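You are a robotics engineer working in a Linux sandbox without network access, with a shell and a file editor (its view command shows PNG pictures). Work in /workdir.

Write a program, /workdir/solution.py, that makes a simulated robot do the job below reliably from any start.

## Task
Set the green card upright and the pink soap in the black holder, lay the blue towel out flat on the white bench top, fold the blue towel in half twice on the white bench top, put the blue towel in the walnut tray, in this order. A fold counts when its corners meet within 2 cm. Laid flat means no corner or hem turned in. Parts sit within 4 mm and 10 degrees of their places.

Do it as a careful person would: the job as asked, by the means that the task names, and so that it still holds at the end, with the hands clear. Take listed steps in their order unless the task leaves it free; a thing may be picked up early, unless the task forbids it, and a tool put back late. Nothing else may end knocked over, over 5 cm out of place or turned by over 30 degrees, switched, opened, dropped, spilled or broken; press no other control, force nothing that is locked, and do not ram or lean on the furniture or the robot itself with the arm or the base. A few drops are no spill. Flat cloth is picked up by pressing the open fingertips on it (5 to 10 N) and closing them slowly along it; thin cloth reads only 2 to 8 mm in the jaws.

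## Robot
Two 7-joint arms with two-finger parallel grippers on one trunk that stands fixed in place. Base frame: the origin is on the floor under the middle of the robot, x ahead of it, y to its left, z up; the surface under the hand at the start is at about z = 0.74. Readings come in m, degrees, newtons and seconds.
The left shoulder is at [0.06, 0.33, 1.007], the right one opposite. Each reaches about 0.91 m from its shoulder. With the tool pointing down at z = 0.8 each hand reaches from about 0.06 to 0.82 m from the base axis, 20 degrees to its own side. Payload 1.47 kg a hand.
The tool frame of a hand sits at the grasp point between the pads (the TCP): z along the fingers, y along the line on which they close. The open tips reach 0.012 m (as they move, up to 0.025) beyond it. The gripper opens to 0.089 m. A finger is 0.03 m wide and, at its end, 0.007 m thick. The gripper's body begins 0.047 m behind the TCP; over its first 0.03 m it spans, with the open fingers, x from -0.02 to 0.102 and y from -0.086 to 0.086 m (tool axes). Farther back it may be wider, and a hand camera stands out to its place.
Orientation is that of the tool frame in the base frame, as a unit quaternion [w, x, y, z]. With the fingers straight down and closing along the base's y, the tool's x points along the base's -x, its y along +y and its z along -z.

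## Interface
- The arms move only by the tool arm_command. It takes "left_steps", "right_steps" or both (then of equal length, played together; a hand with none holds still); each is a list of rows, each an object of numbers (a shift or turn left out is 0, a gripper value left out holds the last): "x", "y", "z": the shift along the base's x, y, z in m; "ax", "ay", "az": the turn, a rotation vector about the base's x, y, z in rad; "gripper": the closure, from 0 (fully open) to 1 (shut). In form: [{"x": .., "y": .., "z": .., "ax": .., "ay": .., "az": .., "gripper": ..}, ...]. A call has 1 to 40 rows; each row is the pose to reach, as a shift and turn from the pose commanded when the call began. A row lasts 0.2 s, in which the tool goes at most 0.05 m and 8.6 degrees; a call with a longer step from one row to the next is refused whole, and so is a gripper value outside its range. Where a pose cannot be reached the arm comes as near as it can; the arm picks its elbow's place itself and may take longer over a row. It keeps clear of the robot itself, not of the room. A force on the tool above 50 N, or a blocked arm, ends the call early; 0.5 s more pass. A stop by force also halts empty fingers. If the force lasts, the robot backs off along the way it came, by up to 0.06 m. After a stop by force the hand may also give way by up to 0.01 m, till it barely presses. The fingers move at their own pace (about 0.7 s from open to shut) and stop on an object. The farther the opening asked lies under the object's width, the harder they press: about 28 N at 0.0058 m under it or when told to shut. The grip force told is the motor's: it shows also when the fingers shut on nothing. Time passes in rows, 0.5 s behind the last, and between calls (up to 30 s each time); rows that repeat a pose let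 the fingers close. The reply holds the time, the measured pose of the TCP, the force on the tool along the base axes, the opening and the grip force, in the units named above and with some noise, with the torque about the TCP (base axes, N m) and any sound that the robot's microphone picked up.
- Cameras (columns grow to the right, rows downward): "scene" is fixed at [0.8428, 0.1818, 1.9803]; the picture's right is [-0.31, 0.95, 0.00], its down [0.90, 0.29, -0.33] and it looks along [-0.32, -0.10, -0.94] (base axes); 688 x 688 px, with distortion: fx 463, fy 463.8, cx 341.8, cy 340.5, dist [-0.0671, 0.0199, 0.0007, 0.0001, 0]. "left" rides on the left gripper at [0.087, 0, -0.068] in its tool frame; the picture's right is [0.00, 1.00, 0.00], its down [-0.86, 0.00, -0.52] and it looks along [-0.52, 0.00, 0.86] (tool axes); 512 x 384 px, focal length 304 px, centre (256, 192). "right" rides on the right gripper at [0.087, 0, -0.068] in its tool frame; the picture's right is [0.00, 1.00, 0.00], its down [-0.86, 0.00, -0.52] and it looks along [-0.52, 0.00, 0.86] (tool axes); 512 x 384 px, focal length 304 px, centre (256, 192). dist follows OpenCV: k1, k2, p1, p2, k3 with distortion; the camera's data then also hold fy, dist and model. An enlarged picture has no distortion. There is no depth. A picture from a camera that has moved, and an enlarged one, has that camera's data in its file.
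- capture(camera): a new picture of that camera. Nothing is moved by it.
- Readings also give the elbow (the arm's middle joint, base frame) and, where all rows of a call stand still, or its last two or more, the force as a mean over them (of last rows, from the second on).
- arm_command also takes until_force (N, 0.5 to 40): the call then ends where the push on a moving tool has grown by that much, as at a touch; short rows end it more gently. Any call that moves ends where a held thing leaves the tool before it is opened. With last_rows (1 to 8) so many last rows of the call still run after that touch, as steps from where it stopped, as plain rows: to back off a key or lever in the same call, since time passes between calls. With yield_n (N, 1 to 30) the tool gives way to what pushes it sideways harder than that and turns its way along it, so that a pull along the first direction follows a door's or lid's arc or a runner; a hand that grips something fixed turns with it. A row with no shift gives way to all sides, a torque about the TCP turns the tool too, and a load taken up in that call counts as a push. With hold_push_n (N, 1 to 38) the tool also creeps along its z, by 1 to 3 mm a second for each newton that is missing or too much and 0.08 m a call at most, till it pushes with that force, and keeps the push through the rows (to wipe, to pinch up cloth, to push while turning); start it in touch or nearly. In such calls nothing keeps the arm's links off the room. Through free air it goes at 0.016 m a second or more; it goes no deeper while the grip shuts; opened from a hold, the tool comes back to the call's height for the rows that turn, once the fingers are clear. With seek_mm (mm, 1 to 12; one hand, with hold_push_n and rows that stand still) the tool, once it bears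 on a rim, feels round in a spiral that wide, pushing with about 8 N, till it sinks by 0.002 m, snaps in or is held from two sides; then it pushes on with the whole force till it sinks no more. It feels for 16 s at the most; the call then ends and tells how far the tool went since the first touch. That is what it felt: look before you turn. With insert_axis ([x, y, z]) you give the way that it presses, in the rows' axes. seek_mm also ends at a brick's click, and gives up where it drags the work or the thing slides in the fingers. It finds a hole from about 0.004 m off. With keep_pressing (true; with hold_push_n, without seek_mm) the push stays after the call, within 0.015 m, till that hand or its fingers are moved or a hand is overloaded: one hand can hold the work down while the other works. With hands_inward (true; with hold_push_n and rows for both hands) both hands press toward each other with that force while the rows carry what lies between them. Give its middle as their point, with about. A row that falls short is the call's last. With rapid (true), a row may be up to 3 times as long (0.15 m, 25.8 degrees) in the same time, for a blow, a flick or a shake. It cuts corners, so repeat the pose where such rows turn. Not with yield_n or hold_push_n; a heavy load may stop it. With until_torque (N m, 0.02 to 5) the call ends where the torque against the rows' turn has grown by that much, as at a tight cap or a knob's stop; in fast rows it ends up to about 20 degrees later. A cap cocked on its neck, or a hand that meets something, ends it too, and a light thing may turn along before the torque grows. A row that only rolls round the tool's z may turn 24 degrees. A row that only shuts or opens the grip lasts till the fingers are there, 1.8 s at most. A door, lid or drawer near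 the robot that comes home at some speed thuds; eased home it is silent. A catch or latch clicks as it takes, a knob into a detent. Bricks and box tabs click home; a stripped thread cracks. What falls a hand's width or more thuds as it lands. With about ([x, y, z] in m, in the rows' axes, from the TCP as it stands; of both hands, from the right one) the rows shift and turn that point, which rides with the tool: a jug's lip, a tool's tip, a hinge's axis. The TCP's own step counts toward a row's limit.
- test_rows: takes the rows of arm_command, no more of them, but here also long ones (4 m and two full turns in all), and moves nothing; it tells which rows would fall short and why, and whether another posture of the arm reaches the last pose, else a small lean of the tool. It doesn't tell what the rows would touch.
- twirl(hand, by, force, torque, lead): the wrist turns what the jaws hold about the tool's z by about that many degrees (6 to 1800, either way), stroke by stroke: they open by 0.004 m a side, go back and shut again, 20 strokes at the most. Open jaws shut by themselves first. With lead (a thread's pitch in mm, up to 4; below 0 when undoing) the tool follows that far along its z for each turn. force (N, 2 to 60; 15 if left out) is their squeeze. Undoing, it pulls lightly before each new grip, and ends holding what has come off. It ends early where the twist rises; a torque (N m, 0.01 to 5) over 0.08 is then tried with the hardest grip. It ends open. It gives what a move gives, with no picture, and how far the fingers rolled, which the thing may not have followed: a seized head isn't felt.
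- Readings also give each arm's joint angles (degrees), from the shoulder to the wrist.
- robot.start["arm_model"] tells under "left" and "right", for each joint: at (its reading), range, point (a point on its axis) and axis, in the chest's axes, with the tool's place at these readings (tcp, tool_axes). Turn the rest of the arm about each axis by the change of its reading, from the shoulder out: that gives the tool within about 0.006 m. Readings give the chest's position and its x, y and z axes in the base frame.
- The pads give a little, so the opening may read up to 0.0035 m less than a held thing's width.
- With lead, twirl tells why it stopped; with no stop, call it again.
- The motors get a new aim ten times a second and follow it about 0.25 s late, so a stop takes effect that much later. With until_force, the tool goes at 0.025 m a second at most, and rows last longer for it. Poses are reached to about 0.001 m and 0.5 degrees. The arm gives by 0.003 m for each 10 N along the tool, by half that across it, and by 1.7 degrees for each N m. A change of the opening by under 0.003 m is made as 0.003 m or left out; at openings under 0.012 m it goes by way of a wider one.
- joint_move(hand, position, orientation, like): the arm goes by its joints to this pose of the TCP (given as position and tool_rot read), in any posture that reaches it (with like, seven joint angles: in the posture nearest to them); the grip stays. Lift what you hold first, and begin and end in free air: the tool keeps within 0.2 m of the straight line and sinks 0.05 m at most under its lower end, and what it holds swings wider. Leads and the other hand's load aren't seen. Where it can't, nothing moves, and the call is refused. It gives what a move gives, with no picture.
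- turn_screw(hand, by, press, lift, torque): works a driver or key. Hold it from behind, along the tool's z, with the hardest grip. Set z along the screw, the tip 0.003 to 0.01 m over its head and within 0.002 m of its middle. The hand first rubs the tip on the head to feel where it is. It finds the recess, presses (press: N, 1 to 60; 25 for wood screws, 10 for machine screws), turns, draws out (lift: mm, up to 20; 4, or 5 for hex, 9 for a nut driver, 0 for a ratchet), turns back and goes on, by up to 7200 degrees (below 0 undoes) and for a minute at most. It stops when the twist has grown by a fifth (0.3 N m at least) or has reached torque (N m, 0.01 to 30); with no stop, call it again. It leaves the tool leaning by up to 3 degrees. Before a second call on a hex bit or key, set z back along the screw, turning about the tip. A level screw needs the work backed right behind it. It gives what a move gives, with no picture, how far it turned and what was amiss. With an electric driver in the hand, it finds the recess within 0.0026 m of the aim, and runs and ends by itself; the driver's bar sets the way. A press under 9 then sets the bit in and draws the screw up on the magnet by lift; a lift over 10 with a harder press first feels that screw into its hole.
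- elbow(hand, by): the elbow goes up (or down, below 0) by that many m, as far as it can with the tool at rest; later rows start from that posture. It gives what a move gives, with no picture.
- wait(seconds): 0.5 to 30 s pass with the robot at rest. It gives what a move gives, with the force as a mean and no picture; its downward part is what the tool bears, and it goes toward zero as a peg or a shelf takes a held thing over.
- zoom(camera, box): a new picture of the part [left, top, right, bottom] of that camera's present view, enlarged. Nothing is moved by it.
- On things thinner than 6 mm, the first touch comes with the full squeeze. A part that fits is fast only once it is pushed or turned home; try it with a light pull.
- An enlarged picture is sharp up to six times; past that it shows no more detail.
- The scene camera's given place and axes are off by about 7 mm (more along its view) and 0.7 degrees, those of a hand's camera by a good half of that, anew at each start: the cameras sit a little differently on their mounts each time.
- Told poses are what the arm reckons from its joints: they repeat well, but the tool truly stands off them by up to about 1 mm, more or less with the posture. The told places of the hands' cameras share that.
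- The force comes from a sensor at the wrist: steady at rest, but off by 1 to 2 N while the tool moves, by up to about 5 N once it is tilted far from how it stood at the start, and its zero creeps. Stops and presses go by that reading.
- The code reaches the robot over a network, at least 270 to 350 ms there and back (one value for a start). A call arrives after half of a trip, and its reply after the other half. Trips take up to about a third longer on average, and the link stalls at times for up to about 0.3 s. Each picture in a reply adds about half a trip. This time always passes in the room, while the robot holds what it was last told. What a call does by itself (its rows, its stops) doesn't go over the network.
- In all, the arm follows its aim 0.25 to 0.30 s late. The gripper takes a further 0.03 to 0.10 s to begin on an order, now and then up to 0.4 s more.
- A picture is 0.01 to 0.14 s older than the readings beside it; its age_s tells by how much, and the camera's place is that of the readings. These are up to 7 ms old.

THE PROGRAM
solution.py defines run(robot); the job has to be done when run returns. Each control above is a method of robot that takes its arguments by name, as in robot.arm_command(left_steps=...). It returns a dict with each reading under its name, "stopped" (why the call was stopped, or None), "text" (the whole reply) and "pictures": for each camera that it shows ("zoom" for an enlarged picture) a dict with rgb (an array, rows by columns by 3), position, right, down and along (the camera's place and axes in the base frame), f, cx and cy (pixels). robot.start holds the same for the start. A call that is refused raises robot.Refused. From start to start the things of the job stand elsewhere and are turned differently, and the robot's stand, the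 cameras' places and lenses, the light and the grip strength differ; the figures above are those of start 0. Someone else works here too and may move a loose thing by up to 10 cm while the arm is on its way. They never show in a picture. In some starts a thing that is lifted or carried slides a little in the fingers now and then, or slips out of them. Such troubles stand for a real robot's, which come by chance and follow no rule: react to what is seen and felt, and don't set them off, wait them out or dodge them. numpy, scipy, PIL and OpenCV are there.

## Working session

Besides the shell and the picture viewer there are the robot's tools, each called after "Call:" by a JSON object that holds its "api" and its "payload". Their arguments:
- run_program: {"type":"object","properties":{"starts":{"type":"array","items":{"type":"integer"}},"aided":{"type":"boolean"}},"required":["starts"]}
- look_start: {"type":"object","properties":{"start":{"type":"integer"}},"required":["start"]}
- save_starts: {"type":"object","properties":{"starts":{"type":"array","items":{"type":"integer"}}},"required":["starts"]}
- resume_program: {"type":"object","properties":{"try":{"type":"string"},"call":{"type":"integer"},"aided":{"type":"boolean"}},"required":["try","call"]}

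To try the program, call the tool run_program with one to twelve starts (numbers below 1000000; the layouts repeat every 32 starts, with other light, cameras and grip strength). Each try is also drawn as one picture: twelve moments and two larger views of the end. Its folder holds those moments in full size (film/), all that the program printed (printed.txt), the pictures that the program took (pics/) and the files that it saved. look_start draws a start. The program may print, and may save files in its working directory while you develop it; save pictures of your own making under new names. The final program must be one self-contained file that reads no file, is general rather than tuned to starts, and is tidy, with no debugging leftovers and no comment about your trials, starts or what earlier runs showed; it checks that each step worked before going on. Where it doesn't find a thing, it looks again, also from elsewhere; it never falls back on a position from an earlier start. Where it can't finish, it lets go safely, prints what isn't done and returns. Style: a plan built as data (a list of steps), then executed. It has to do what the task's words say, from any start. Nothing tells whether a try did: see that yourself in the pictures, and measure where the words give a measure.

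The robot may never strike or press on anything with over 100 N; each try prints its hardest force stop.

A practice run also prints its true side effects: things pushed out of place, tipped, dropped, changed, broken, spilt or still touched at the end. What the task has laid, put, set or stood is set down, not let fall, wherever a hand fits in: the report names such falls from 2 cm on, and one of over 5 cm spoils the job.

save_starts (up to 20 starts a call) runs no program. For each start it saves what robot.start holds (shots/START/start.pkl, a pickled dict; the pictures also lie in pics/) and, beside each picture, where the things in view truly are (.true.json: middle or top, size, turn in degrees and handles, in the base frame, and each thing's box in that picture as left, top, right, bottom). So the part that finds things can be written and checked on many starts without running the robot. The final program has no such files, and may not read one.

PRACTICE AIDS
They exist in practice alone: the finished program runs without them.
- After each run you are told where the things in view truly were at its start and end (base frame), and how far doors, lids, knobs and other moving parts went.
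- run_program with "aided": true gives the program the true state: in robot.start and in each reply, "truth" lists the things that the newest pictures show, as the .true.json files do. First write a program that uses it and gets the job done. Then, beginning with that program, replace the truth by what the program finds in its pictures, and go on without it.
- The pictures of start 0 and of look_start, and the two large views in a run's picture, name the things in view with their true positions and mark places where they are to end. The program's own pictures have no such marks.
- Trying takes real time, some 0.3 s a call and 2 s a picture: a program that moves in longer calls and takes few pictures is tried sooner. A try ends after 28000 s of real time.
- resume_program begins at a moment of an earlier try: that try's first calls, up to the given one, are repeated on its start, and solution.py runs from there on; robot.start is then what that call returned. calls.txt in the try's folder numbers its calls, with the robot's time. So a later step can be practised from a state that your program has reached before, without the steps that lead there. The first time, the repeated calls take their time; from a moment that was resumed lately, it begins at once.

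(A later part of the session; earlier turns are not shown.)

```bash
cd /workdir; cat src/j_fold.py
```

```text
# ---------------------------------------------------------------- folding the towel and putting it away

class Tips(NamedTuple):
    """The open corner of the pile, as a hand that hovers over it sees it."""

    corner: Corner
    top: np.ndarray
    lag: float
    hand: str
    facing: float


class Folder:
    """Folds the near end of the flat towel onto the far end, then its right side onto its left, and puts it in the tray."""

    DRAG = 0.01               # how far a fold draws the lower layers towards the crease
    SPRING = (0.040, 0.059)   # how far an edge springs forward when it is let go, in the first and the second fold
    TILT = 14.0               # with this tilt one fingertip is on the bench and the other on the pile
    BITE = 0.08               # the opening at which the folded towel is taken
    FLOOR = 0.005             # the height of the tray's floor
    MEET = (0.0195, 0.0187)   # how far apart corners may look that meet, after the first and the second fold
    COVERED = 0.016           # the same for a corner that can no longer be seen
    CREEP = 0.0015            # how far the upper layers creep along the crease when the pile is lifted and laid
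    ALONE = 25.0              # what it costs that one hand makes the second fold
    ENDS = [0, 1, 2, -3, -2, -1]   # of the points along a side, those where the fingers go
    LIFT = [(0.04, 0.075, -10)]
    BEYOND = [(0.21, 0.075, -38)]
    LAY = [(0.1, 0.075, -38), (0.06, 0.045, -35), (0.047, 0.022, -10)]

    def __init__(self, cloth):
        self.cloth, self.rig, self.station, self.eyes = cloth, cloth.rig, cloth.station, cloth.eyes
        self.spring, self.skew, self.overhang, self.gap = self.SPRING[1], np.zeros(2), np.zeros(2), None

    def arch(self, starts, ends, shares, leans):
        """Poses on the arches along which the hands turn cloth over; they come upright on the way, but for `leans`."""
        paths = {h: [] for h in starts}
        for (hand, start), share in product(starts.items(), shares):
            way = ends[hand] - start.position
            position = (start.position + way * (share + (1 - math.cos(math.pi * share)) / 2) / 2
                        + UP * 0.35 * np.linalg.norm(way) * math.sin(math.pi * share))
            lean = (1 - share) * start.lean + share * leans.get(hand, 0.0)
            paths[hand].append(self.cloth.passable(hand, start.but(position=position, lean=lean)))
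        return paths

    def turn_over(self, bases, aim, z, leans):
        """Carries the held edge over to two corners and lets go where `aim` says. Returns the corners as seen on the way."""
        starts = {h: self.rig.pose(h) for h in self.cloth.holding}
        self.rig.go(self.arch(starts, aim(bases), np.linspace(0.1, 0.7, 6), leans), 0.12)
        self.cloth.check_grips()
        bases = self.cloth.close_looks(bases, starts, z, 0.05)
        self.rig.go(self.arch(starts, aim(bases), (0.8, 0.9, 1.0), leans), 0.08)
        self.cloth.check_grips()
        dev_over(self, bases)  # DEV
        self.cloth.let_go(starts)
        self.cloth.layered = True
        return bases

    def pull(self, corners, way):
        """The shift by which the flat towel is drawn in by its near hem, so that the folds are in reach and have room."""
        room, (near_left, near_right, far_right, far_left) = Room(self.station), (corner.tip for corner in corners)
        space = partial(room.grid.read, room.space)
        cloth = np.linspace(np.linspace(near_left, near_right, 15), np.linspace(far_left, far_right, 15), 21)

        def cost(shift):
            moved, swept = cloth + shift, min(space(cloth + share * shift).min() for share in np.linspace(0.2, 1, 5))
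            far, reach = moved[-1, :, 0].max(), np.linalg.norm(moved[10, [-1, 0]] - list(room.shoulders.values()), axis=1)
            return (100 * (max(0.004 - swept, 0) + max(0.19 - moved[0, :, 0].min(), 0) + max(0.05 - room.bench.margin(moved[10]).min(), 0))
                    + 10 * max(0.045 - space(moved[10:, -1][self.ENDS]).min(), 0)
                    + 10 * max(0.02 - space(moved[10:, -1]).min(), 0) + 2 * max(0.03 - space(moved[10:, 0]).min(), 0)
                    + max(far - 0.605, 4 * (0.605 - far)) + 2 * max(reach.max() - 0.72, 0) + abs(shift @ across(way)))

        return min((back * (side * across(way) - way) for back in np.arange(0, 0.25, 0.01) for side in np.linspace(-0.24, 0.24, 13)), key=cost)

    def first_fold(self):
        near_left, near_right, far_right, far_left = corners = self.cloth.sheet(TOP + 0.005)[1]
        hem, way = unit(near_right.tip - near_left.tip), direction(self.cloth.yaw)
        closer = self.cloth.take_corners({"left": near_left, "right": near_right}, {"left": hem, "right": -hem})
        error = (closer["left"].tip - near_left.tip + closer["right"].tip - near_right.tip) / 2
        log('  align', (error * 1000).round(1))  # DEV
        if np.linalg.norm(error) < 0.018:
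            self.station.align(error)
            near_left, near_right, far_right, far_left = corners = [corner.moved(error) for corner in corners]
        span, pull = self.cloth.edge()[2], self.pull(corners, way)
        log('  pull', (pull @ way).round(3), (pull @ across(way)).round(3))  # DEV
        self.rig.go({h: [self.cloth.passable(h, self.rig.pose(h).but(at_height(pull * share, 0.0), z=TOP + 0.025))
                         for share in (0.1, 0.55, 1.0)] for h in HANDS}, 0.15)

        def aim(bases):
            side = unit(bases["left"].tip - bases["right"].tip)
            centre = (bases["left"].tip + bases["right"].tip) / 2 + self.SPRING[0] * across(side)
            return {h: at_height(centre + SIDE[h] * span / 2 * side, TOP + 0.017) for h in HANDS}

        shift = pull - way * self.DRAG
        self.cloth.centre = self.cloth.centre + shift + way * LENGTH / 4
        base = self.turn_over({"left": far_left.moved(shift), "right": far_right.moved(shift)}, aim, TOP + 0.005, {})["left"]
        self.skew = np.zeros(2)
        top, beyond = self.landing("left", far_left.moved(base.tip - far_left.tip), TOP + 0.008)
        self.skew = np.where(beyond > 0.002, beyond, np.minimum(top + 0.003, 0.0))
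        log('  skew', (self.skew * 1000).round(1), (top * 1000).round(1), (beyond * 1000).round(1))  # DEV

    def landing(self, hand, base, z):
        """Where the top layer's tip lies from the corner that it was laid on, and how far any tip stands out beyond that."""
        axes = turn(UP * math.radians(self.cloth.yaw))[:2, :2]
        top, outer = self.cloth.layers(hand, base, z)
        return (top - base.tip) @ axes, np.maximum((outer - base.tip) @ axes, 0.0).max(0)

    def far_pinch(self, depth, near, far):
        """A grip on both layers at the right side of the once folded towel, that far from the open corner."""
        hem = unit(near.tip - far.tip)
        inward = across(-hem)
        return Pinch(far.tip + depth * hem + 0.017 * inward, hem, tilt=self.TILT * inward, height=0.017, sweep=0.021 * inward)

    def near_pinch(self, lean, swing, near, far):
        """The grip by the crease on that side, swung round and leaning away from the other hand."""
        hem = unit(near.tip - far.tip)
        line = direction(angle_of(-hem) + swing)
        return Pinch(near.tip - 0.028 * hem + 0.018 * across(-hem), line, tilt=lean * line + 0.7 * self.TILT * across(line),
                     height=0.015, sweep=0.021 * across(line))

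    @staticmethod
    def last_leans(pinches):
        """The near hand keeps its lean along the held edge."""
        return {h: pinch.hem * (pinch.tilt @ pinch.hem) for h, pinch in list(pinches.items())[1:]}

    def share_out(self, near, far, way):
        """The grip of each hand for the second fold, the far one first, and which way round it is. One hand may have to do."""
        options = []
        choices = [(abs(swing) / 15, {h: partial(self.far_pinch, 0.022), other(h): partial(self.near_pinch, lean, swing)})
                   for h, lean, swing in product(HANDS, range(0, 33, 8), (0, -20, -40, 20))]
        for cost, grips in choices + [(self.ALONE, {h: partial(self.far_pinch, 0.045)}) for h in HANDS]:
            pinches = {h: grip(near, far) for h, grip in grips.items()}
            costs, facings = zip(*(self.cloth.approach(h, pinch) for h, pinch in pinches.items()))
            starts = {h: self.cloth.pose_for(h, pinches[h], facing) for h, facing in zip(grips, facings)}
            paths = self.arch(starts, {h: start.position + at_height(0.21 * way, 0.04) for h, start in starts.items()},
                              (0.0, 0.5, 1.0), self.last_leans(pinches))
            stages = [dict(zip(grips, poses)) for poses in zip(*paths.values())]
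            stages.append({h: self.rig.leaning(h, start.but(z=TOP + 0.13)) for h, start in starts.items()})
            cost += (sum(costs) + sum(self.cloth.effort(h, path[-1]) for h, path in paths.items())
                     + 600 * max(0.035 - min(self.rig.gap(stage, False) for stage in stages), 0)
                     + 40 * max(-min(self.rig.gap(stage) for stage in stages), 0))
            options.append((cost, grips, dict(zip(grips, facings))))
        log('  second fold', [(round(o[0], 1), {h: g.args for h, g in o[1].items()}, o[2]) for o in sorted(options, key=lambda option: option[0])[:1]])  # DEV
        return min(options, key=lambda option: option[0])[1:]

    def second_fold(self):
        self.cloth.make_room(self.right_side()[self.ENDS], 0.028)
        near_left, near_right, far_right, far_left = self.cloth.sheet(TOP + 0.01)[1]
        way = across(direction(self.cloth.yaw))
        grips, facings = self.share_out(near_right, far_right, way)
        far, near = next(iter(grips)), other(next(iter(grips)))
        for enough in (0.0068, 0.0058, 0.0):
            self.cloth.hover({h: grip(near_right, far_right) for h, grip in grips.items()}, facings)
            ends = self.cloth.close_looks({near: near_right, far: far_right}, grips, TOP + 0.008, needed=far)
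            pinches = {h: grip(ends[near], ends[far]) for h, grip in grips.items()}
            self.cloth.pinch(pinches, facings)
            if min(map(self.rig.opening, grips)) > enough:
                break
            self.cloth.unpinch(pinches)
        depth = (pinches[far].place - ends[far].tip) @ pinches[far].hem + 0.003
        depths = {far: depth, near: depth + self.cloth.edge()[2]}

        def aim(bases):
            hem = unit(bases[near].tip - bases[far].tip)
            return {h: at_height(bases[far].tip + depths[h] * hem + self.spring * across(hem), TOP + 0.06) for h in grips}

        shift = way * self.DRAG / 2
        self.cloth.centre = self.cloth.centre + shift + way * WIDTH / 4
        bases = {near: near_left.moved(shift), far: far_left.moved(shift)}
        self.overhang, self.gap = np.ones(2), None
        base = self.turn_over(bases, aim, TOP + 0.01, self.last_leans(pinches))[far]
        top, beyond = self.landing(far, far_left.moved(base.tip - far_left.tip), TOP + 0.015)
        self.overhang = beyond + np.abs(self.skew) * (1.0, 0.5)
        log('  overhang', (self.overhang * 1000).round(1), (top * 1000).round(1), (beyond * 1000).round(1))  # DEV
        self.spring += np.clip(beyond[1] - 0.006 if beyond[1] > 0.003 else top[1] + 0.01, -0.01, 0.016) / 3
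        if np.linalg.norm(self.overhang) < self.COVERED:
            self.even_out()

    def stroke(self, top, floor):
        """Where the open fingertips bear on the top layer, whose tip is given."""
        along = direction(self.cloth.yaw)
        return Pinch(top - 0.027 * along - 0.034 * across(along), -along, 0.042, 4.0, height=floor + 0.018)

    def vantage(self, hand, corner, place, swing=0.0):
        """Takes the hand to a place that is given from a corner of the pile, along and across the towel."""
        towel = Frame.level(at_height(corner.tip, TOP), self.cloth.yaw)
        self.cloth.park(but=[hand])
        pose = self.cloth.passable(hand, Pose(towel.outward(place), towel.yaw + swing))
        self.rig.travel({hand: pose.but(opening=0.042)})

    def undermost(self, hand, corner, floor):
        """The tip of the lowest layer, seen at a slant from under the others; None where it does not show."""
        self.vantage(hand, corner, (0.043, 0.107, 0.05), 12)
        return self.cloth.close_look(hand, corner, TOP + floor + 0.002, 0.04)

    def inspect(self, floor, corner=None, slant=False):
        """Looks at the pile's open corner from close by: how far its tips are apart, and how far the top one stays behind."""
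        corner = corner or self.cloth.sheet(TOP + floor + 0.018)[1][3]
        axes = turn(UP * math.radians(self.cloth.yaw))[:2, :2]
        _, facing, hand = min((*self.cloth.approach(h, self.stroke(corner.tip, floor)), h) for h in HANDS)
        self.gap = None
        self.vantage(hand, corner, (-0.048, 0.0, 0.1))
        top, outer = self.cloth.layers(hand, corner, TOP + floor + 0.018)
        corner = corner.moved(outer[1] - corner.tip)
        seen = self.undermost(hand, corner, floor) if slant else None
        lowest = seen.tip if seen else axes @ ((outer @ axes).max(0) - self.overhang)
        self.gap = distance_matrix([top, *outer], [lowest, *outer]).max()
        dev_gap(self, top, outer, lowest, seen)  # DEV
        return Tips(corner, top, ((outer - top) @ axes[:, 1]).max(), hand, facing)

    def smooth(self, tips, floor, enough):
        """Walks the top layer out to the open corner with two fingertips, in strokes, till it follows no further."""
        for _ in range(4):
            if tips.lag < enough:
                break
            step = min(tips.lag - 0.003, 0.016) * across(direction(self.cloth.yaw))
            self.cloth.walk(tips.hand, self.stroke(tips.top, floor), tips.facing, step)
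            last, tips = tips, self.inspect(floor, tips.corner)
            if tips.lag > last.lag - 0.0015:
                break
        return tips

    def even_out(self):
        """Lets the top layer catch up: strokes it, and lifts the pile by its crease to lay it down again a little aside."""
        def aside(towel):
            return towel @ Frame.level((0.0, -step, 0.0), 0)

        def fits(step):
            path = crease - (step + 0.02) * across(direction(self.cloth.yaw))
            return min(room.grid.read(room.space, path).min(), room.bench.margin(path).min()) > 0.02

        tips, room = self.inspect(0.0), Room(self.station)
        if tips.lag > 0.022:
            tips = self.smooth(tips, 0.0, 0.018)
        for limit in (0.0155, 0.0165, 0.017, 0.0175):
            if not limit < self.gap < 0.028:
                return
            crease = self.right_side()
            step = next(filter(fits, (0.065, 0.052, 0.04)), None)
            if not step:
                break
            hand, towel = self.take_crease(aside, self.LAY)
            self.rig.go({hand: self.carrying(hand, self.cloth.holding[hand], towel, self.LIFT)}, 0.12)
            self.lay(hand, aside(towel))
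            self.inspect(0.0)
        if self.gap > 0.0165:
            self.smooth(self.inspect(0.0), 0.0, 0.012)

    def shaped(self, sides, z):
        """The corners of a towel with a plain top and with its near, right, far and left side of these lengths, else None."""
        outline, corners = self.cloth.sheet(z)
        tips = np.array([corner.tip for corner in corners])
        lengths, filled = np.linalg.norm(tips - np.roll(tips, -1, 0), axis=1), outline.area / cv2.contourArea(tips.astype(np.float32))
        log('  sides', (lengths * 1000).round(1), 'filled %.3f yaw %.0f' % (filled, self.cloth.yaw), tips.mean(0).round(3))  # DEV
        dev_measure(self, tips)  # DEV
        log('  plain', outline.plain)  # DEV
        return corners if np.all(np.abs(lengths - sides) < 0.021) and 0.94 < filled < 1.16 and outline.plain else None

    def folded_once(self):
        """Whether the first fold is good, and leaves room for the fingers beside it."""
        corners = self.shaped((0.295, 0.215, 0.3, 0.215), TOP + 0.01)
        if not corners:
            return False
        for corner in corners[2:]:
            top, outer = self.cloth.layers("scene", corner, TOP + 0.01)
            if distance_matrix([top, *outer], outer).max() > self.MEET[0]:
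                return False
        room = Room(self.station)
        return not self.cloth.tray_slid or room.grid.read(room.space, self.right_side()[self.ENDS]).min() > 0.018

    def right_side(self):
        _, near, far, _ = self.cloth.sheet(TOP + 0.01)[1]
        return np.linspace(near.tip, far.tip, 12)

    def folded_twice(self, floor=0.0):
        if self.overhang.max() > 0.03 or not self.shaped((0.14, 0.21, 0.14, 0.215), TOP + floor + 0.018):
            return False
        if self.gap is None or floor:
            self.inspect(floor, slant=bool(floor))
        return self.gap < self.MEET[1]

    def crease_pinch(self, towel):
        """The grip on the middle of the second crease: one finger holds the pile down while the other pushes the crease up."""
        along, inward = towel.axes[:2, :2].T
        return Pinch(towel.origin[:2] + (self.BITE / 2 - 0.008) * inward, -along, self.BITE, 10.0,
                     self.TILT * inward, 0.015, (self.BITE - 0.02) / 2 * inward)

    def bed(self, towel):
        """Where the middle of the crease is to lie in the tray."""
        tray = self.station.where(TRAY)
        return Frame.level(tray.origin, towel.yaw + wrap(tray.yaw - towel.yaw, 180)) @ Frame.level((0.0, 0.008 - WIDTH / 4, 0.0), 0)

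    def carrying(self, hand, facing, towel, stops):
        """Poses of the hand that holds the crease, each by its distance from the place of the crease, its height and its lean."""
        return [self.rig.leaning(hand, Pose(towel.outward((0.0, y, z)), towel.yaw + facing - 180, lean * towel.axes[:2, 1]),
                                 towel.axes[:2, 0]) for y, z, lean in stops]

    def take_crease(self, bed, stops):
        """Pinches all layers at the second crease, with the hand that best carries it to a bed. Returns the hand and the crease."""
        _, near, far, _ = (corner.tip for corner in self.cloth.sheet(TOP + 0.015)[1])
        towel, options = Frame.level(at_height((near + far) / 2, TOP), angle_of(far - near)), []
        for hand in HANDS:
            cost, facing = self.cloth.approach(hand, self.crease_pinch(towel))
            path = self.carrying(hand, facing, towel, self.LIFT) + self.carrying(hand, facing, bed(towel), stops)
            options.append((cost + sum(self.cloth.effort(hand, pose) for pose in path) + 3 * (hand == "left"), hand, facing))
        log('  carrier', options)  # DEV
        _, hand, facing = min(options)
        self.cloth.hover({hand: self.crease_pinch(towel)}, {hand: facing})
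        outline = Outline(self.eyes.look(hand), towel.origin, 0.08, TOP + 0.015)
        edge = towel.inward(np.insert(outline.border[outline.known], 2, TOP, axis=1))
        edge = edge[(np.abs(edge[:, 0]) < 0.04) & (np.abs(edge[:, 1]) < 0.025), 1]
        if len(edge) < 8:
            raise Trouble("the towel's crease is not where it was")
        towel.origin += np.median(edge) * towel.axes[:, 1]
        self.gap = None
        self.cloth.pinch({hand: self.crease_pinch(towel)}, {hand: facing})
        if self.rig.opening(hand) < 0.012:
            self.cloth.unpinch({hand: self.crease_pinch(towel)})
            raise Trouble("the fingers hold only some of the layers")
        return hand, towel

    def lay(self, hand, bed, approach=()):
        """Lays the pile down, crease last; the fingers lean so that the hanging layers do not shift."""
        self.rig.go({hand: self.carrying(hand, self.cloth.holding[hand], bed, [*approach, *self.LAY])}, 0.08)
        self.cloth.check_grips()
        self.cloth.centre, self.cloth.yaw = bed.outward((0.0, WIDTH / 4, 0.0))[:2], bed.yaw
        self.overhang = self.overhang + (self.CREEP, 0.0)
        self.cloth.unpinch({hand: self.crease_pinch(bed)})

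    def put_away(self):
        hand, towel = self.take_crease(self.bed, self.BEYOND + self.LAY)
        path = partial(self.carrying, hand, self.cloth.holding[hand])
        self.rig.go({hand: path(towel, self.LIFT) + path(self.bed(towel), self.BEYOND)}, 0.12)
        self.cloth.check_grips()
        self.station.look_again(TRAY)
        self.lay(hand, self.bed(towel), self.BEYOND)
        self.smooth(self.inspect(self.FLOOR), self.FLOOR, 0.015)

    def in_tray(self):
        self.station.look_again(TRAY)
        border = np.insert(self.cloth.look(TOP + 0.02).border, 2, TOP, axis=1)
        over = (np.abs(self.station.where(TRAY).inward(border)) - TRAY.size / 2)[:, :2].max()
        log('  over the rim', round(over * 1000, 1))  # DEV
        return over < 0.006 and self.folded_twice(self.FLOOR)
```

```bash
cd /workdir; cat src/a_base.py src/b_rig.py
```

```text
import math
from copy import copy
from functools import cached_property, partial
from itertools import cycle, permutations, product, takewhile
from typing import Callable, NamedTuple

import cv2
import numpy as np
from scipy import ndimage
from scipy.spatial import KDTree, distance_matrix
from scipy.spatial.transform import Rotation

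HANDS = ("left", "right")
UP = np.array([0.0, 0.0, 1.0])
MAX_OPENING = 0.089
TIPS = 0.025
TOP = 0.74


# ---------------------------------------------------------------- geometry

def other(hand):
    return HANDS[1 - HANDS.index(hand)]


def unit(v):
    v = np.asarray(v, float)
    return v / max(np.linalg.norm(v), 1e-12)


def wrap(angle, period=360.0):
    return (angle + period / 2) % period - period / 2


def direction(angle):
    return np.array([math.cos(math.radians(angle)), math.sin(math.radians(angle))])


def angle_of(v):
    return math.degrees(math.atan2(v[1], v[0]))


def across(v):
    return np.array([-v[1], v[0]])


def at_height(xy, z):
    return np.array([xy[0], xy[1], z], float)


def turn(vector):
    return cv2.Rodrigues(np.asarray(vector, float))[0]


def turn_vector(matrix):
    return Rotation.from_matrix(matrix).as_rotvec()


def tool_axes(heading, lean=(0.0, 0.0)):
    """Fingers down with the camera side towards `heading`, then the tips swung along `lean` (degrees)."""
    x = at_height(direction(heading), 0.0)
    upright = np.column_stack([x, np.cross(-UP, x), -UP])
    return turn(np.radians([lean[1], -lean[0], 0.0])) @ upright


def tip_reach(opening):
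    """How far the fingertips stand beyond the tool point."""
    return TIPS - 0.013 * (opening / MAX_OPENING) ** 2


def box_corners(box):
    return np.array(list(product(*np.transpose(box))))


class Frame:
    """A place with three axes."""

    def __init__(self, origin, axes):
        self.origin, self.axes = np.array(origin, float), np.array(axes, float)

    @classmethod
    def level(cls, origin, yaw):
        return cls(origin, turn(UP * math.radians(yaw)))

    @property
    def yaw(self):
        return angle_of(self.axes[:, 0])

    @property
    def tilt(self):
        return math.degrees(math.acos(min(1.0, abs(self.axes[2, 2]))))

    def outward(self, points):
        return np.asarray(points, float) @ self.axes.T + self.origin

    def inward(self, points):
        return (np.asarray(points, float) - self.origin) @ self.axes

    def inverse(self):
        return Frame(self.inward(np.zeros(3)), self.axes.T)

    def __matmul__(self, other):
        return Frame(self.outward(other.origin), self.axes @ other.axes)


class Chain:
    """Kinematics of one arm."""

    def __init__(self, model, chest, chest_axes):
        frame = np.array(chest_axes, float).T
        self.zero = np.radians(model["at"])
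        self.limits = np.radians(model["range"])
        self.points = np.array(model["point"]) @ frame.T + chest
        self.axes = np.array([unit(frame @ a) for a in model["axis"]])
        self.tcp = frame @ model["tcp"] + chest
        self.tool = Rotation.from_matrix(frame @ np.array(model["tool_axes"]).T).as_matrix()
        self.shoulder = self.points[0]
        self.spin = np.sign(self.axes[0][2])

    def forward(self, q):
        rot, shift = np.eye(3), np.zeros(3)
        points, axes = np.empty((7, 3)), np.empty((7, 3))
        for i in range(7):
            points[i], axes[i] = rot @ self.points[i] + shift, rot @ self.axes[i]
            step = turn(axes[i] * (q[i] - self.zero[i]))
            rot, shift = step @ rot, step @ (shift - points[i]) + points[i]
        return rot @ self.tcp + shift, rot @ self.tool, points, axes

    def azimuth(self, position):
        return angle_of(np.asarray(position)[:2] - self.shoulder[:2])

    def overreach(self, tips, leans):
        """By how much fingertips at a place are too far for the arm, or too near, with each of these leans of the fingers."""
        leans = np.radians(leans)
        size = np.linalg.norm(leans, axis=-1, keepdims=True)
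        offset = tips - self.shoulder
        along = np.concatenate([leans * np.sinc(size / np.pi), -np.cos(size)], -1) @ offset
        wrist = np.hypot(along - 0.272, np.sqrt(offset @ offset - along ** 2) - 0.076)
        return np.abs(wrist - np.clip(wrist, 0.165, 0.625))

    def solve(self, position, axes, seed=None):
        """Elbow-up joint angles for a pose, or None."""
        if seed is None:
            azimuth = self.azimuth(position)
            roll = self.spin * wrap(azimuth - angle_of(axes[:, 0]))
            seed = np.radians([self.spin * azimuth, 20.0, 0.0, 100.0, 0.0, 80.0, roll])
        q = np.array(seed, float)
        for _ in range(40):
            tcp, tool, points, joint_axes = self.forward(q)
            error = np.r_[position - tcp, 0.3 * cv2.Rodrigues(axes @ tool.T)[0].ravel(), -0.02 * q[2]]
            if np.linalg.norm(error[:6]) < 3e-4 and abs(q[2]) < 0.02:
                return q
            jacobian = np.vstack([np.cross(joint_axes, tcp - points).T, 0.3 * joint_axes.T, 0.02 * np.eye(7)[2]])
            step = np.linalg.solve(jacobian.T @ jacobian + 1e-5 * np.eye(7), jacobian.T @ error)
            q = np.clip(q + step * min(1.0, 0.4 / np.abs(step).max()), self.limits[:, 0] + 0.05, self.limits[:, 1] - 0.05)
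            q[3] = max(q[3], math.radians(32.0))
        return None


# ---------------------------------------------------------------- the robot

class Trouble(Exception):
    """A step did not go as planned."""


class Pose:
    """A hand's place: where its shut fingertips are, the heading of its camera side, the fingers' lean, the opening."""

    BALLS = np.array([(0.0, 0.0, 0.0, 0.03), (0.0, -0.03, -0.05, 0.03), (0.0, 0.03, -0.05, 0.03), (0.085, 0.0, -0.07, 0.03),
                      (0.0, 0.0, -0.1, 0.05), (0.0, 0.0, -0.17, 0.055), (0.0, 0.0, -0.24, 0.06)])

    def __init__(self, position, heading, lean=(0.0, 0.0), opening=None):
        self.position = np.array(position, float)
        self.heading = float(heading)
        self.lean = np.array(lean, float)
        self.opening = opening

    @classmethod
    def of(cls, tool):
        fingers = tool.axes[:, 2]
        lean = unit(fingers[:2]) * math.degrees(math.atan2(np.linalg.norm(fingers[:2]), -fingers[2]))
        upright = turn(np.radians([-lean[1], lean[0], 0.0])) @ tool.axes
        return cls(tool.origin + TIPS * fingers, angle_of(upright[:, 0]), lean)

    @cached_property
    def axes(self):
        return tool_axes(self.heading, self.lean)

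    @property
    def tcp(self):
        return self.position - TIPS * self.axes[:, 2]

    @property
    def tool(self):
        return Frame(self.tcp, self.axes)

    def but(self, shift=(0.0, 0.0, 0.0), z=None, **changes):
        fields = dict(position=self.position, heading=self.heading, lean=self.lean, opening=None)
        fields.update(changes)
        pose = Pose(**fields)
        pose.position += shift
        if z is not None:
            pose.position[2] = z
        return pose

    def clearance(self, points, opening):
        """The least distance from the hand, with its camera, to these points."""
        if not len(points):
            return 1.0
        local, half = self.tool.inward(points), opening / 2
        local[:, 1] = np.abs(local[:, 1])
        parts = np.array([[(-0.016, 0.0, -0.03), (0.016, half + 0.012, tip_reach(opening))],
                          [(-0.02, 0.0, -0.2), (0.02, half + 0.042, -0.022)],
                          [(-0.04, 0.0, -0.2), (0.105, 0.045, -0.047)]])
        outside = np.maximum(parts[:, :1] - local, local - parts[:, 1:])
        return float((np.linalg.norm(np.maximum(outside, 0), axis=2) + np.minimum(outside.max(2), 0)).min())


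class Rig:
    """The robot's calls, with its newest readings."""

    def __init__(self, robot):
        self.robot = robot
        self.state, self.loads = dict(robot.start), {}
        chest = np.array(self.state["chest position"], float)
        self.chain = {h: Chain(robot.start["arm_model"][h], chest, self.state["chest axes"]) for h in HANDS}

    def call(self, control, **arguments):
        reply = getattr(self.robot, control)(**arguments)
        self.state.update(reply)
        return reply

    def tool(self, hand):
        w, x, y, z = self.state[hand + "_tool_rot"]
        return Frame(self.state[hand + "_position"], Rotation.from_quat([x, y, z, w]).as_matrix())

    def pose(self, hand):
        return Pose.of(self.tool(hand))

    def position(self, hand):
        return self.pose(hand).position

    def opening(self, hand):
        return self.state[hand + "_opening"]

    def force(self, hand):
        return np.array(self.state[hand + "_ft_force"], float)

    def joints(self, hand):
        return np.array(self.state[hand + "_joint angles"], float)

    def solids(self, hand):
        """Sets of points whose hulls hold the arm's links, the hand and its camera."""
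        joints, tool = self.chain[hand].forward(np.radians(self.joints(hand)))[2], self.tool(hand)
        ball = 0.068 * np.array([unit(way) for way in product((-1, 0, 1), repeat=3)])
        line = [joints[0], joints[3], joints[4], joints[5], joints[6], tool.outward(UP * -0.14)]
        links = [np.vstack([a + ball, b + ball]) for a, b in zip(line, line[1:])]
        parts = [[(-0.02, -0.03, -0.05), (0.02, 0.03, TIPS)], [(-0.04, -0.065, -0.14), (0.04, 0.065, -0.03)],
                 [(0.0, -0.025, -0.1), (0.115, 0.025, -0.045)]]
        return links + [tool.outward(box_corners(part)) for part in parts]

    def roll(self, hand, pose):
        """The wrist's turn away from its middle."""
        return wrap(pose.heading - self.chain[hand].azimuth(pose.position))

    def leaning(self, hand, pose, line=None):
        """The pose with the fingers swung out or in, along `line` if given, as far as the arm needs to reach it."""
        outward = unit((pose.position - self.chain[hand].shoulder)[:2])
        way = outward if line is None else line * np.copysign(1.0, line @ outward)
        leans = pose.lean + np.outer(sorted(range(55, -26, -1), key=abs), way)
        return pose.but(lean=leans[np.argmin(self.chain[hand].overreach(pose.position, leans))], opening=pose.opening)

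    def gap(self, poses, forearms=True):
        """The room between the arms, with these hands at these poses and any other where it is."""
        balls = []
        for hand, chain in self.chain.items():
            pose = poses.get(hand) or self.pose(hand)
            balls.append(np.column_stack([pose.tool.outward(Pose.BALLS[:, :3]), Pose.BALLS[:, 3]]))
            joints = chain.solve(pose.tcp, pose.axes) if forearms else None
            if joints is not None:
                elbow, wrist = chain.forward(joints)[2][[3, 5]]
                balls[-1] = np.vstack([balls[-1], np.insert(np.linspace(elbow, wrist, 8), 3, 0.06, axis=1)])
        return (distance_matrix(balls[0][:, :3], balls[1][:, :3]) - balls[0][:, 3:] - balls[1][:, 3]).min()

    def between(self, hand, a, b, share):
        """The pose part way from a to b, with the wrist turning the way that its range allows."""
        chain = self.chain[hand]
        sweep = wrap(chain.azimuth(b.position) - chain.azimuth(a.position)) + self.roll(hand, b) - self.roll(hand, a)
        return Pose(a.position + share * (b.position - a.position), a.heading + share * sweep,
                    a.lean + share * (b.lean - a.lean), b.opening)

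    def sample(self, paths, speed):
        """Poses one row apart along the hands' paths."""
        last = {h: self.pose(h) for h in paths}
        rows = {h: [] for h in paths}
        for leg in range(max(len(p) for p in paths.values())):
            goals = {h: p[min(leg, len(p) - 1)] for h, p in paths.items()}
            count = 1
            for h, goal in goals.items():
                half = self.between(h, last[h], goal, 0.5)
                spin = 2 * math.hypot(half.heading - last[h].heading, np.linalg.norm(half.lean - last[h].lean))
                shift = np.linalg.norm(goal.position - last[h].position) + TIPS * math.radians(spin) * 0.5
                count = max(count, math.ceil(shift / min(0.2 * speed, 0.045)), math.ceil(spin / 7.5))
            for h, goal in goals.items():
                rows[h] += [self.between(h, last[h], goal, (i + 1) / count) for i in range(count)]
            last = goals
        return rows

    @staticmethod
    def row(pose, tool):
        values = np.r_[pose.tcp - tool.origin, turn_vector(pose.axes @ tool.axes.T)]
        row = dict(zip(("x", "y", "z", "ax", "ay", "az"), values.tolist()))
        if pose.opening is not None:
            row["gripper"] = float(np.clip(1.0 - pose.opening / MAX_OPENING, 0.0, 1.0))
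        return row

    def miss(self, hand, pose):
        """How far the hand is from a pose, in rows."""
        tool = self.tool(hand)
        spin = np.degrees(np.linalg.norm(turn_vector(pose.axes @ tool.axes.T)))
        return max(np.linalg.norm(pose.tcp - tool.origin) / 0.05, spin / 8.6)

    def play(self, rows, **options):
        """Sends poses as rows, in as few calls as may be. Returns why the arms stopped, or None."""
        rows = {h: list(poses) for h, poses in rows.items()}
        while all(rows.values()):
            gap = max(self.miss(h, poses[0]) for h, poses in rows.items())
            if gap > 1.8:
                return "an arm fell short"
            steps = {}
            for h, poses in rows.items():
                if gap > 0.98:
                    poses.insert(0, self.between(h, self.pose(h), poses[0], 0.5))
                tool = self.tool(h)
                near = takewhile(lambda p: np.linalg.norm(turn_vector(p.axes @ tool.axes.T)) < 2.8, poses[:40])
                steps[h] = [self.row(pose, tool) for pose in near]
            count = min(len(s) for s in steps.values())
            reply = self.call("arm_command", **{h + "_steps": s[:count] for h, s in steps.items()}, **options)
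            if reply["stopped"]:
                for hand in rows:
                    if f"({hand} hand): the held thing left" in reply["stopped"]:
                        self.loads.pop(hand, None)
                return reply["stopped"]
            rows = {h: poses[count:] for h, poses in rows.items()}
        return None

    def move(self, paths, speed=0.235, **options):
        rows = self.sample(paths, speed)
        room = min(self.gap(dict(zip(rows, poses)), False) for poses in zip(*rows.values()))
        if room < min(0.005, self.gap({}, False) - 0.002):
            return "the hands would meet"
        return self.play(rows, **options)

    def go(self, paths, speed=0.235):
        """A move that has to arrive."""
        stopped = self.move(paths, speed)
        if stopped or any(self.miss(h, path[-1]) > 0.4 for h, path in paths.items()):
            raise Trouble(stopped or "an arm fell short")

    def route(self, hand, goal, height):
        """Up to a safe height, over, and down to the goal."""
        start, goal = self.pose(hand), self.leaning(hand, goal)
        if np.linalg.norm((goal.position - start.position)[:2]) < 0.012 and abs(wrap(goal.heading - start.heading)) < 6:
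            return [goal] * 3
        return [self.leaning(hand, start.but(z=max(height, start.position[2]))),
                self.leaning(hand, goal.but(z=max(height, goal.position[2]), opening=goal.opening)), goal]

    def travel(self, goals, height=TOP + 0.13):
        self.go({h: self.route(h, goal, height) for h, goal in goals.items()})

    def grip(self, openings):
        self.play({h: [self.pose(h).but(opening=opening)] for h, opening in openings.items()})

    def rise(self, hands, z, speed=0.18):
        low = [h for h in hands if self.position(h)[2] < z - 0.005]
        if low:
            self.play(self.sample({h: [self.leaning(h, self.pose(h).but(z=z))] for h in low}, speed))

    def raise_elbows(self, hands):
        for hand in hands:
            if abs(np.sin(np.radians(self.joints(hand)[1:3])).prod()) > 0.22:
                self.call("elbow", hand=hand, by=0.3)

    def unwind(self, hand, pose):
        """Goes to a pose by the joints, ending with the elbow up."""
        self.rise([hand], TOP + 0.18)
        if self.position(hand)[2] < TOP + 0.14:
            raise Trouble(f"the {hand} hand cannot rise")
        joints = self.chain[hand].solve(pose.tcp, pose.axes)
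        x, y, z, w = Rotation.from_matrix(pose.axes).as_quat().tolist()
        try:
            self.call("joint_move", hand=hand, position=pose.tcp.tolist(), orientation=[w, x, y, z],
                      like=np.degrees(joints).tolist())
        except self.robot.Refused:
            self.move({hand: [pose]})
```

```bash
cd /workdir; cat src/f_station.py src/k_plan.py
```

```text
# ---------------------------------------------------------------- the workplace

class Station:
    """The robot at the bench, with what it knows of the things there."""

    LEVELS = {HOLDER: TOP, CARD: TOP + 0.008, SOAP: TOP, TRAY: TOP}

    def __init__(self, robot):
        self.rig = Rig(robot)
        self.eyes = Eyes(self.rig, robot.start["pictures"])
        self.bench = Bench(self.eyes.whole["scene"])
        self.things, self.held, self.pinching, self.gauged = {}, self.rig.loads, {}, set()
        self.last_view = self.sighted = None
        self.clutter = self.heap = np.zeros((0, 2))

    def rest(self, hand, back=0.0):
        """A pose that leaves the view free and keeps off the walls."""
        side = 1 if hand == "left" else -1
        y = float(np.clip(0.52 * side, self.bench.low[1] - 0.1, self.bench.high[1] - 0.02))
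        position = np.array([0.30 - back if abs(y) > 0.48 else 0.34 - back / 2, y, 1.0 + back])
        busy = hand in self.held or hand in self.pinching
        return Pose(position, self.rig.chain[hand].azimuth(position), opening=None if busy else 0.04)

    def park(self, hands=HANDS, back=0.0):
        goals = {h: self.rest(h, back) for h in hands if self.rig.miss(h, self.rest(h, back)) > 0.4}
        if goals:
            self.rig.move({h: self.rig.route(h, goal, TOP + 0.14)[::2] for h, goal in goals.items()})
        for hand, goal in goals.items():
            if self.rig.miss(hand, goal) > 0.4 or abs(self.rig.joints(hand)[2]) > 25 and goal.opening:
                self.rig.unwind(hand, goal)

    def prepare(self):
        """Parks the arms, looks the bench over and gauges the hand cameras."""
        for hand in HANDS:
            self.rig.unwind(hand, self.rest(hand))
        view = self.eyes.look("scene")
        self.bench = Bench(view)
        self.eyes.balance("scene", view, self.level_points(self.bench.low, self.bench.high))
        self.survey()
        for hand in sorted(set(HANDS) - self.gauged):
            self.gauge(hand)

    def ready(self):
        return len(self.gauged) == len(HANDS)

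    @staticmethod
    def level_points(low, high, count=30):
        return np.array([(x, y, TOP) for x, y in product(*np.linspace(low, high, count).T)])

    def survey(self):
        """Finds the things, the towel and whatever else stands on the bench, with the scene camera."""
        self.park()
        found, clutter, heap = {}, [], []
        for start in (0.0, 0.58):
            low = self.bench.low + [0.0, start]
            view = self.eyes.look("scene", self.level_points(low, low + [0.62, 0.81], 2))
            for shape in set(self.LEVELS) - {load for load, _ in self.held.values()}:
                frame = shape.find(view, self.level(shape), self.bench)
                if frame and (shape not in found or view.inside(view.project(shape.corners(frame))).all()):
                    found[shape] = frame
            grid = Grid(low, low + [0.69, 0.81], 0.006)
            cloth = grid.from_above(view, TOP + 0.01, blueness(view))[0] > 0.5
            cloth = ndimage.binary_opening(cloth, iterations=3)
            odd = np.maximum(darkness(view), np.hypot(view.red, view.blue) / 0.3).astype(np.float32)
            odd = (grid.from_above(view, TOP + 0.02, odd)[0] > 0.5) & ~ndimage.binary_dilation(cloth, iterations=3)
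            clutter.append(grid.places(ndimage.binary_opening(ndimage.binary_closing(odd))))
            heap.append(grid.places(cloth))
        log('  survey', {s.name[-4:]: (f.origin[:2] * 1000).round().astype(int).tolist() for s, f in found.items()})  # DEV
        self.things.update(found)
        self.clutter, self.heap = np.vstack(clutter), np.vstack(heap)
        if self.sighted and HOLDER in found:
            self.align(self.sighted.origin - found[HOLDER].origin)
        self.sighted = None
        self.clutter = self.clutter[self.bench.margin(self.clutter) > 0.03]
        for shape in set(self.things) - {CARD}:
            local = self.things[shape].inward(np.insert(self.clutter, 2, TOP, axis=1))[:, :2]
            self.clutter = self.clutter[np.any(np.abs(local) > shape.size[:2] / 2 + 0.022, axis=1)]

    def align(self, error):
        """Shifts the scene camera, and all that it told, so that it agrees with a hand camera."""
        shift = at_height(error, 0.0)
        if np.linalg.norm(self.eyes.offset["scene"] + shift) < 0.05:
            self.eyes.offset["scene"] = self.eyes.offset["scene"] + shift
            self.things = {shape: Frame(frame.origin + shift, frame.axes) for shape, frame in self.things.items()}
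            self.bench.low, self.clutter, self.heap = (xy + shift[:2] for xy in (self.bench.low, self.clutter, self.heap))

    def obstacles(self, but=()):
        """Points on everything hard that stands on the bench."""
        points = [shape.points(frame) for shape, frame in self.things.items() if shape not in but]
        return np.vstack(points + [np.insert(self.clutter, 2, TOP + z, axis=1) for z in (0.02, 0.07)])

    def free_spots(self, hand, room, but=()):
        """Places in easy reach with that much bare bench around them, the nearest to the hand first."""
        spots = self.level_points(self.bench.low, self.bench.high, 60)[:, :2]
        taken = np.vstack([self.obstacles(but)[:, :2], self.heap])
        space = np.minimum(KDTree(taken).query(spots)[0], self.bench.margin(spots))
        if TRAY in self.things:
            space[np.linalg.norm(spots - self.things[TRAY].origin[:2], axis=1) < 0.15] = 0.0
        reach = np.linalg.norm(spots - self.rig.chain[hand].shoulder[:2], axis=1)
        cost = 20 * np.maximum(room - space, 0) + 20 * np.maximum(np.abs(reach - 0.48) - 0.21, 0)
        return spots[np.argsort(cost + np.linalg.norm(spots - self.rig.position(hand)[:2], axis=1))]

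    def gauge(self, hand):
        for attempt, spot in enumerate(self.free_spots(hand, 0.11)[:120:30]):
            heading = self.rig.chain[hand].azimuth(spot) + 40 * attempt
            pose = Pose(at_height(spot + 0.02 * direction(heading), TOP + 0.035), heading, opening=MAX_OPENING)
            self.rig.travel({hand: self.rig.leaning(hand, pose)})
            view = self.eyes.look(hand)
            if self.eyes.gauge(hand, view):
                self.eyes.balance(hand, view, self.level_points(spot - 0.05, spot + 0.05))
                self.gauged.add(hand)
                return self.park([hand])
        raise Trouble(f"the {hand} camera does not see its fingertips")

    def level(self, shape):
        """The height on which a thing stands."""
        seats = {CARD: Holder.SLOT, SOAP: Holder.RECESS}
        if shape in seats and shape in self.things and HOLDER in self.things:
            if np.all(np.abs(self.things[HOLDER].inward(self.things[shape].origin)[:2]) < HOLDER.size[:2] / 2):
                return TOP + seats[shape][2]
        return self.LEVELS[shape]

    def sight(self, hand, shape):
        """Looks for a thing with a hand's camera, first closely and then widely."""
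        last = self.things.get(shape)
        for part in [shape.corners(last, 0.03), None] if last else [None]:
            view = self.last_view = self.eyes.look(hand, part)
            if hand in self.held:
                load, grip = self.held[hand]
                view.hide(load.corners(self.rig.tool(hand) @ grip, 0.002))
            frame = shape.find(view, self.level(shape), self.bench, last)
            if frame:
                return frame
        return None

    def search(self, shape):
        """Looks for a thing again: with the arms further back, then from above with each hand."""
        others = dict(self.things)
        others.pop(shape, None)
        for back in (0.0, 0.1):
            self.park(back=back)
            for low in self.level_points(self.bench.low, self.bench.low + [0.2, 0.9], 2)[:, :2].tolist() + [None]:
                part = None if low is None else self.level_points(low, np.add(low, 0.5), 2)
                frame = shape.find(self.eyes.look("scene", part), self.LEVELS[shape], self.bench)
                if frame:
                    self.things = {**others, shape: frame}
                    return
        self.things = others
        for y in np.linspace(self.bench.high[1] - 0.25, self.bench.low[1] + 0.25, 5):
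            hand = "left" if y > 0 else "right"
            self.park([other(hand)])
            pose = Pose((self.bench.low[0] + 0.1, y, 1.05), 180.0 if y > 0 else -180.0)
            pose = pose.but(heading=self.rig.chain[hand].azimuth(pose.position) + 160 * np.sign(y))
            self.rig.move({hand: self.rig.route(hand, self.rig.leaning(hand, pose), 1.0)})
            frame = self.sight(hand, shape)
            if frame:
                self.things[shape] = frame
                return
        raise Trouble(f"the {shape.name} is not to be seen")

    def look_again(self, shape):
        """Follows a thing that may have been moved."""
        last = self.where(shape)
        view = self.eyes.look("scene", shape.corners(last, 0.11))
        self.things[shape] = shape.find(view, self.level(shape), self.bench, last) or last
        log('  again', shape.name, ((self.things[shape].origin - last.origin) * 1000).round(), self.things[shape] is last)  # DEV

    def where(self, shape):
        if shape not in self.things:
            self.search(shape)
        return self.things[shape]

    def home_in(self, hand, shape, hover):
        """Hovers over a thing till the hand's camera finds it where it was expected."""
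        for _ in range(6):
            expected = self.where(shape)
            self.park([other(hand)])
            self.rig.travel({hand: hover(expected)}, TOP + 0.15)
            frame = self.sight(hand, shape)
            if not frame:
                del self.things[shape]
                continue
            if not self.eyes.offset["scene"].any():
                self.align(frame.origin - expected.origin)
            self.things[shape] = frame
            self.sighted = frame if shape is HOLDER else None
            swing = abs(wrap(frame.yaw - expected.yaw, shape.period))
            if np.linalg.norm(frame.origin - expected.origin) < 0.008 and swing < 4:
                return frame
        raise Trouble(f"the {shape.name} does not stay in view")


# ---------------------------------------------------------------- the plan

PATIENCE = 3000.0   # the seconds after which the work is not begun anew


class Step(NamedTuple):
    words: str
    act: Callable
    check: Callable
    tries: int
    builds_on_last: bool = False
    lasts: Callable = None


def plan(fitter, spreader, folder):
    return [Step("get ready", fitter.station.prepare, fitter.station.ready, 3),
            Step("set the green card upright in the black holder", partial(fitter.place, CARD_PART),
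                 partial(fitter.seated, CARD_PART), 20, lasts=partial(fitter.in_holder, CARD_PART)),
            Step("set the pink soap in the black holder", partial(fitter.place, SOAP_PART),
                 partial(fitter.seated, SOAP_PART), 20, lasts=partial(fitter.in_holder, SOAP_PART)),
            Step("lay the blue towel out flat", spreader.spread, spreader.lies_flat, 40),
            Step("fold the blue towel in half", folder.first_fold, folder.folded_once, 12, builds_on_last=True),
            Step("fold the blue towel in half again", folder.second_fold, folder.folded_twice, 10, builds_on_last=True),
            Step("put the blue towel in the walnut tray", folder.put_away, folder.in_tray, 6, builds_on_last=True)]


def attempt(action):
    """What an action returns, or None where it went wrong."""
    try:
        return action()
    except Exception as trouble:
        log('TROUBLE', trouble if isinstance(trouble, Trouble) else traceback.format_exc())  # DEV
        print("trouble:", trouble)
        return None


def execute(steps, station, cloth):
    """Works through the steps, going back as far as a failure has undone them. Returns those that are left."""
    index, tries = 0, [0] * len(steps)
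    index = dev_begin(station, cloth)  # DEV
    while index < len(steps) and tries[index] < steps[index].tries:
        step = steps[index]
        if station.rig.state["clock"] > PATIENCE and not step.builds_on_last:
            break
        tries[index] += 1
        dev_step(station, cloth, index, step)  # DEV
        attempt(step.act)
        attempt(cloth.put_down)
        attempt(station.survey)
        if attempt(step.check):
            index += 1
        else:
            log('FAILED', step.words)  # DEV
            while steps[index].builds_on_last and not attempt(steps[index - 1].check):
                index -= 1
        index = next((i for i, done in enumerate(steps[:index]) if done.lasts and not attempt(done.lasts)), index)
    return steps[index:]


def run(robot):
    station = Station(robot)
    fitter, cloth = Fitter(station), Cloth(station)
    left = execute(plan(fitter, Spreader(cloth), Folder(cloth)), station, cloth)
    for action in (fitter.put_back, cloth.put_down, station.park):
        attempt(action)
    dev_end(station, cloth, left)  # DEV
    for step in left:
        print("not done:", step.words)
```

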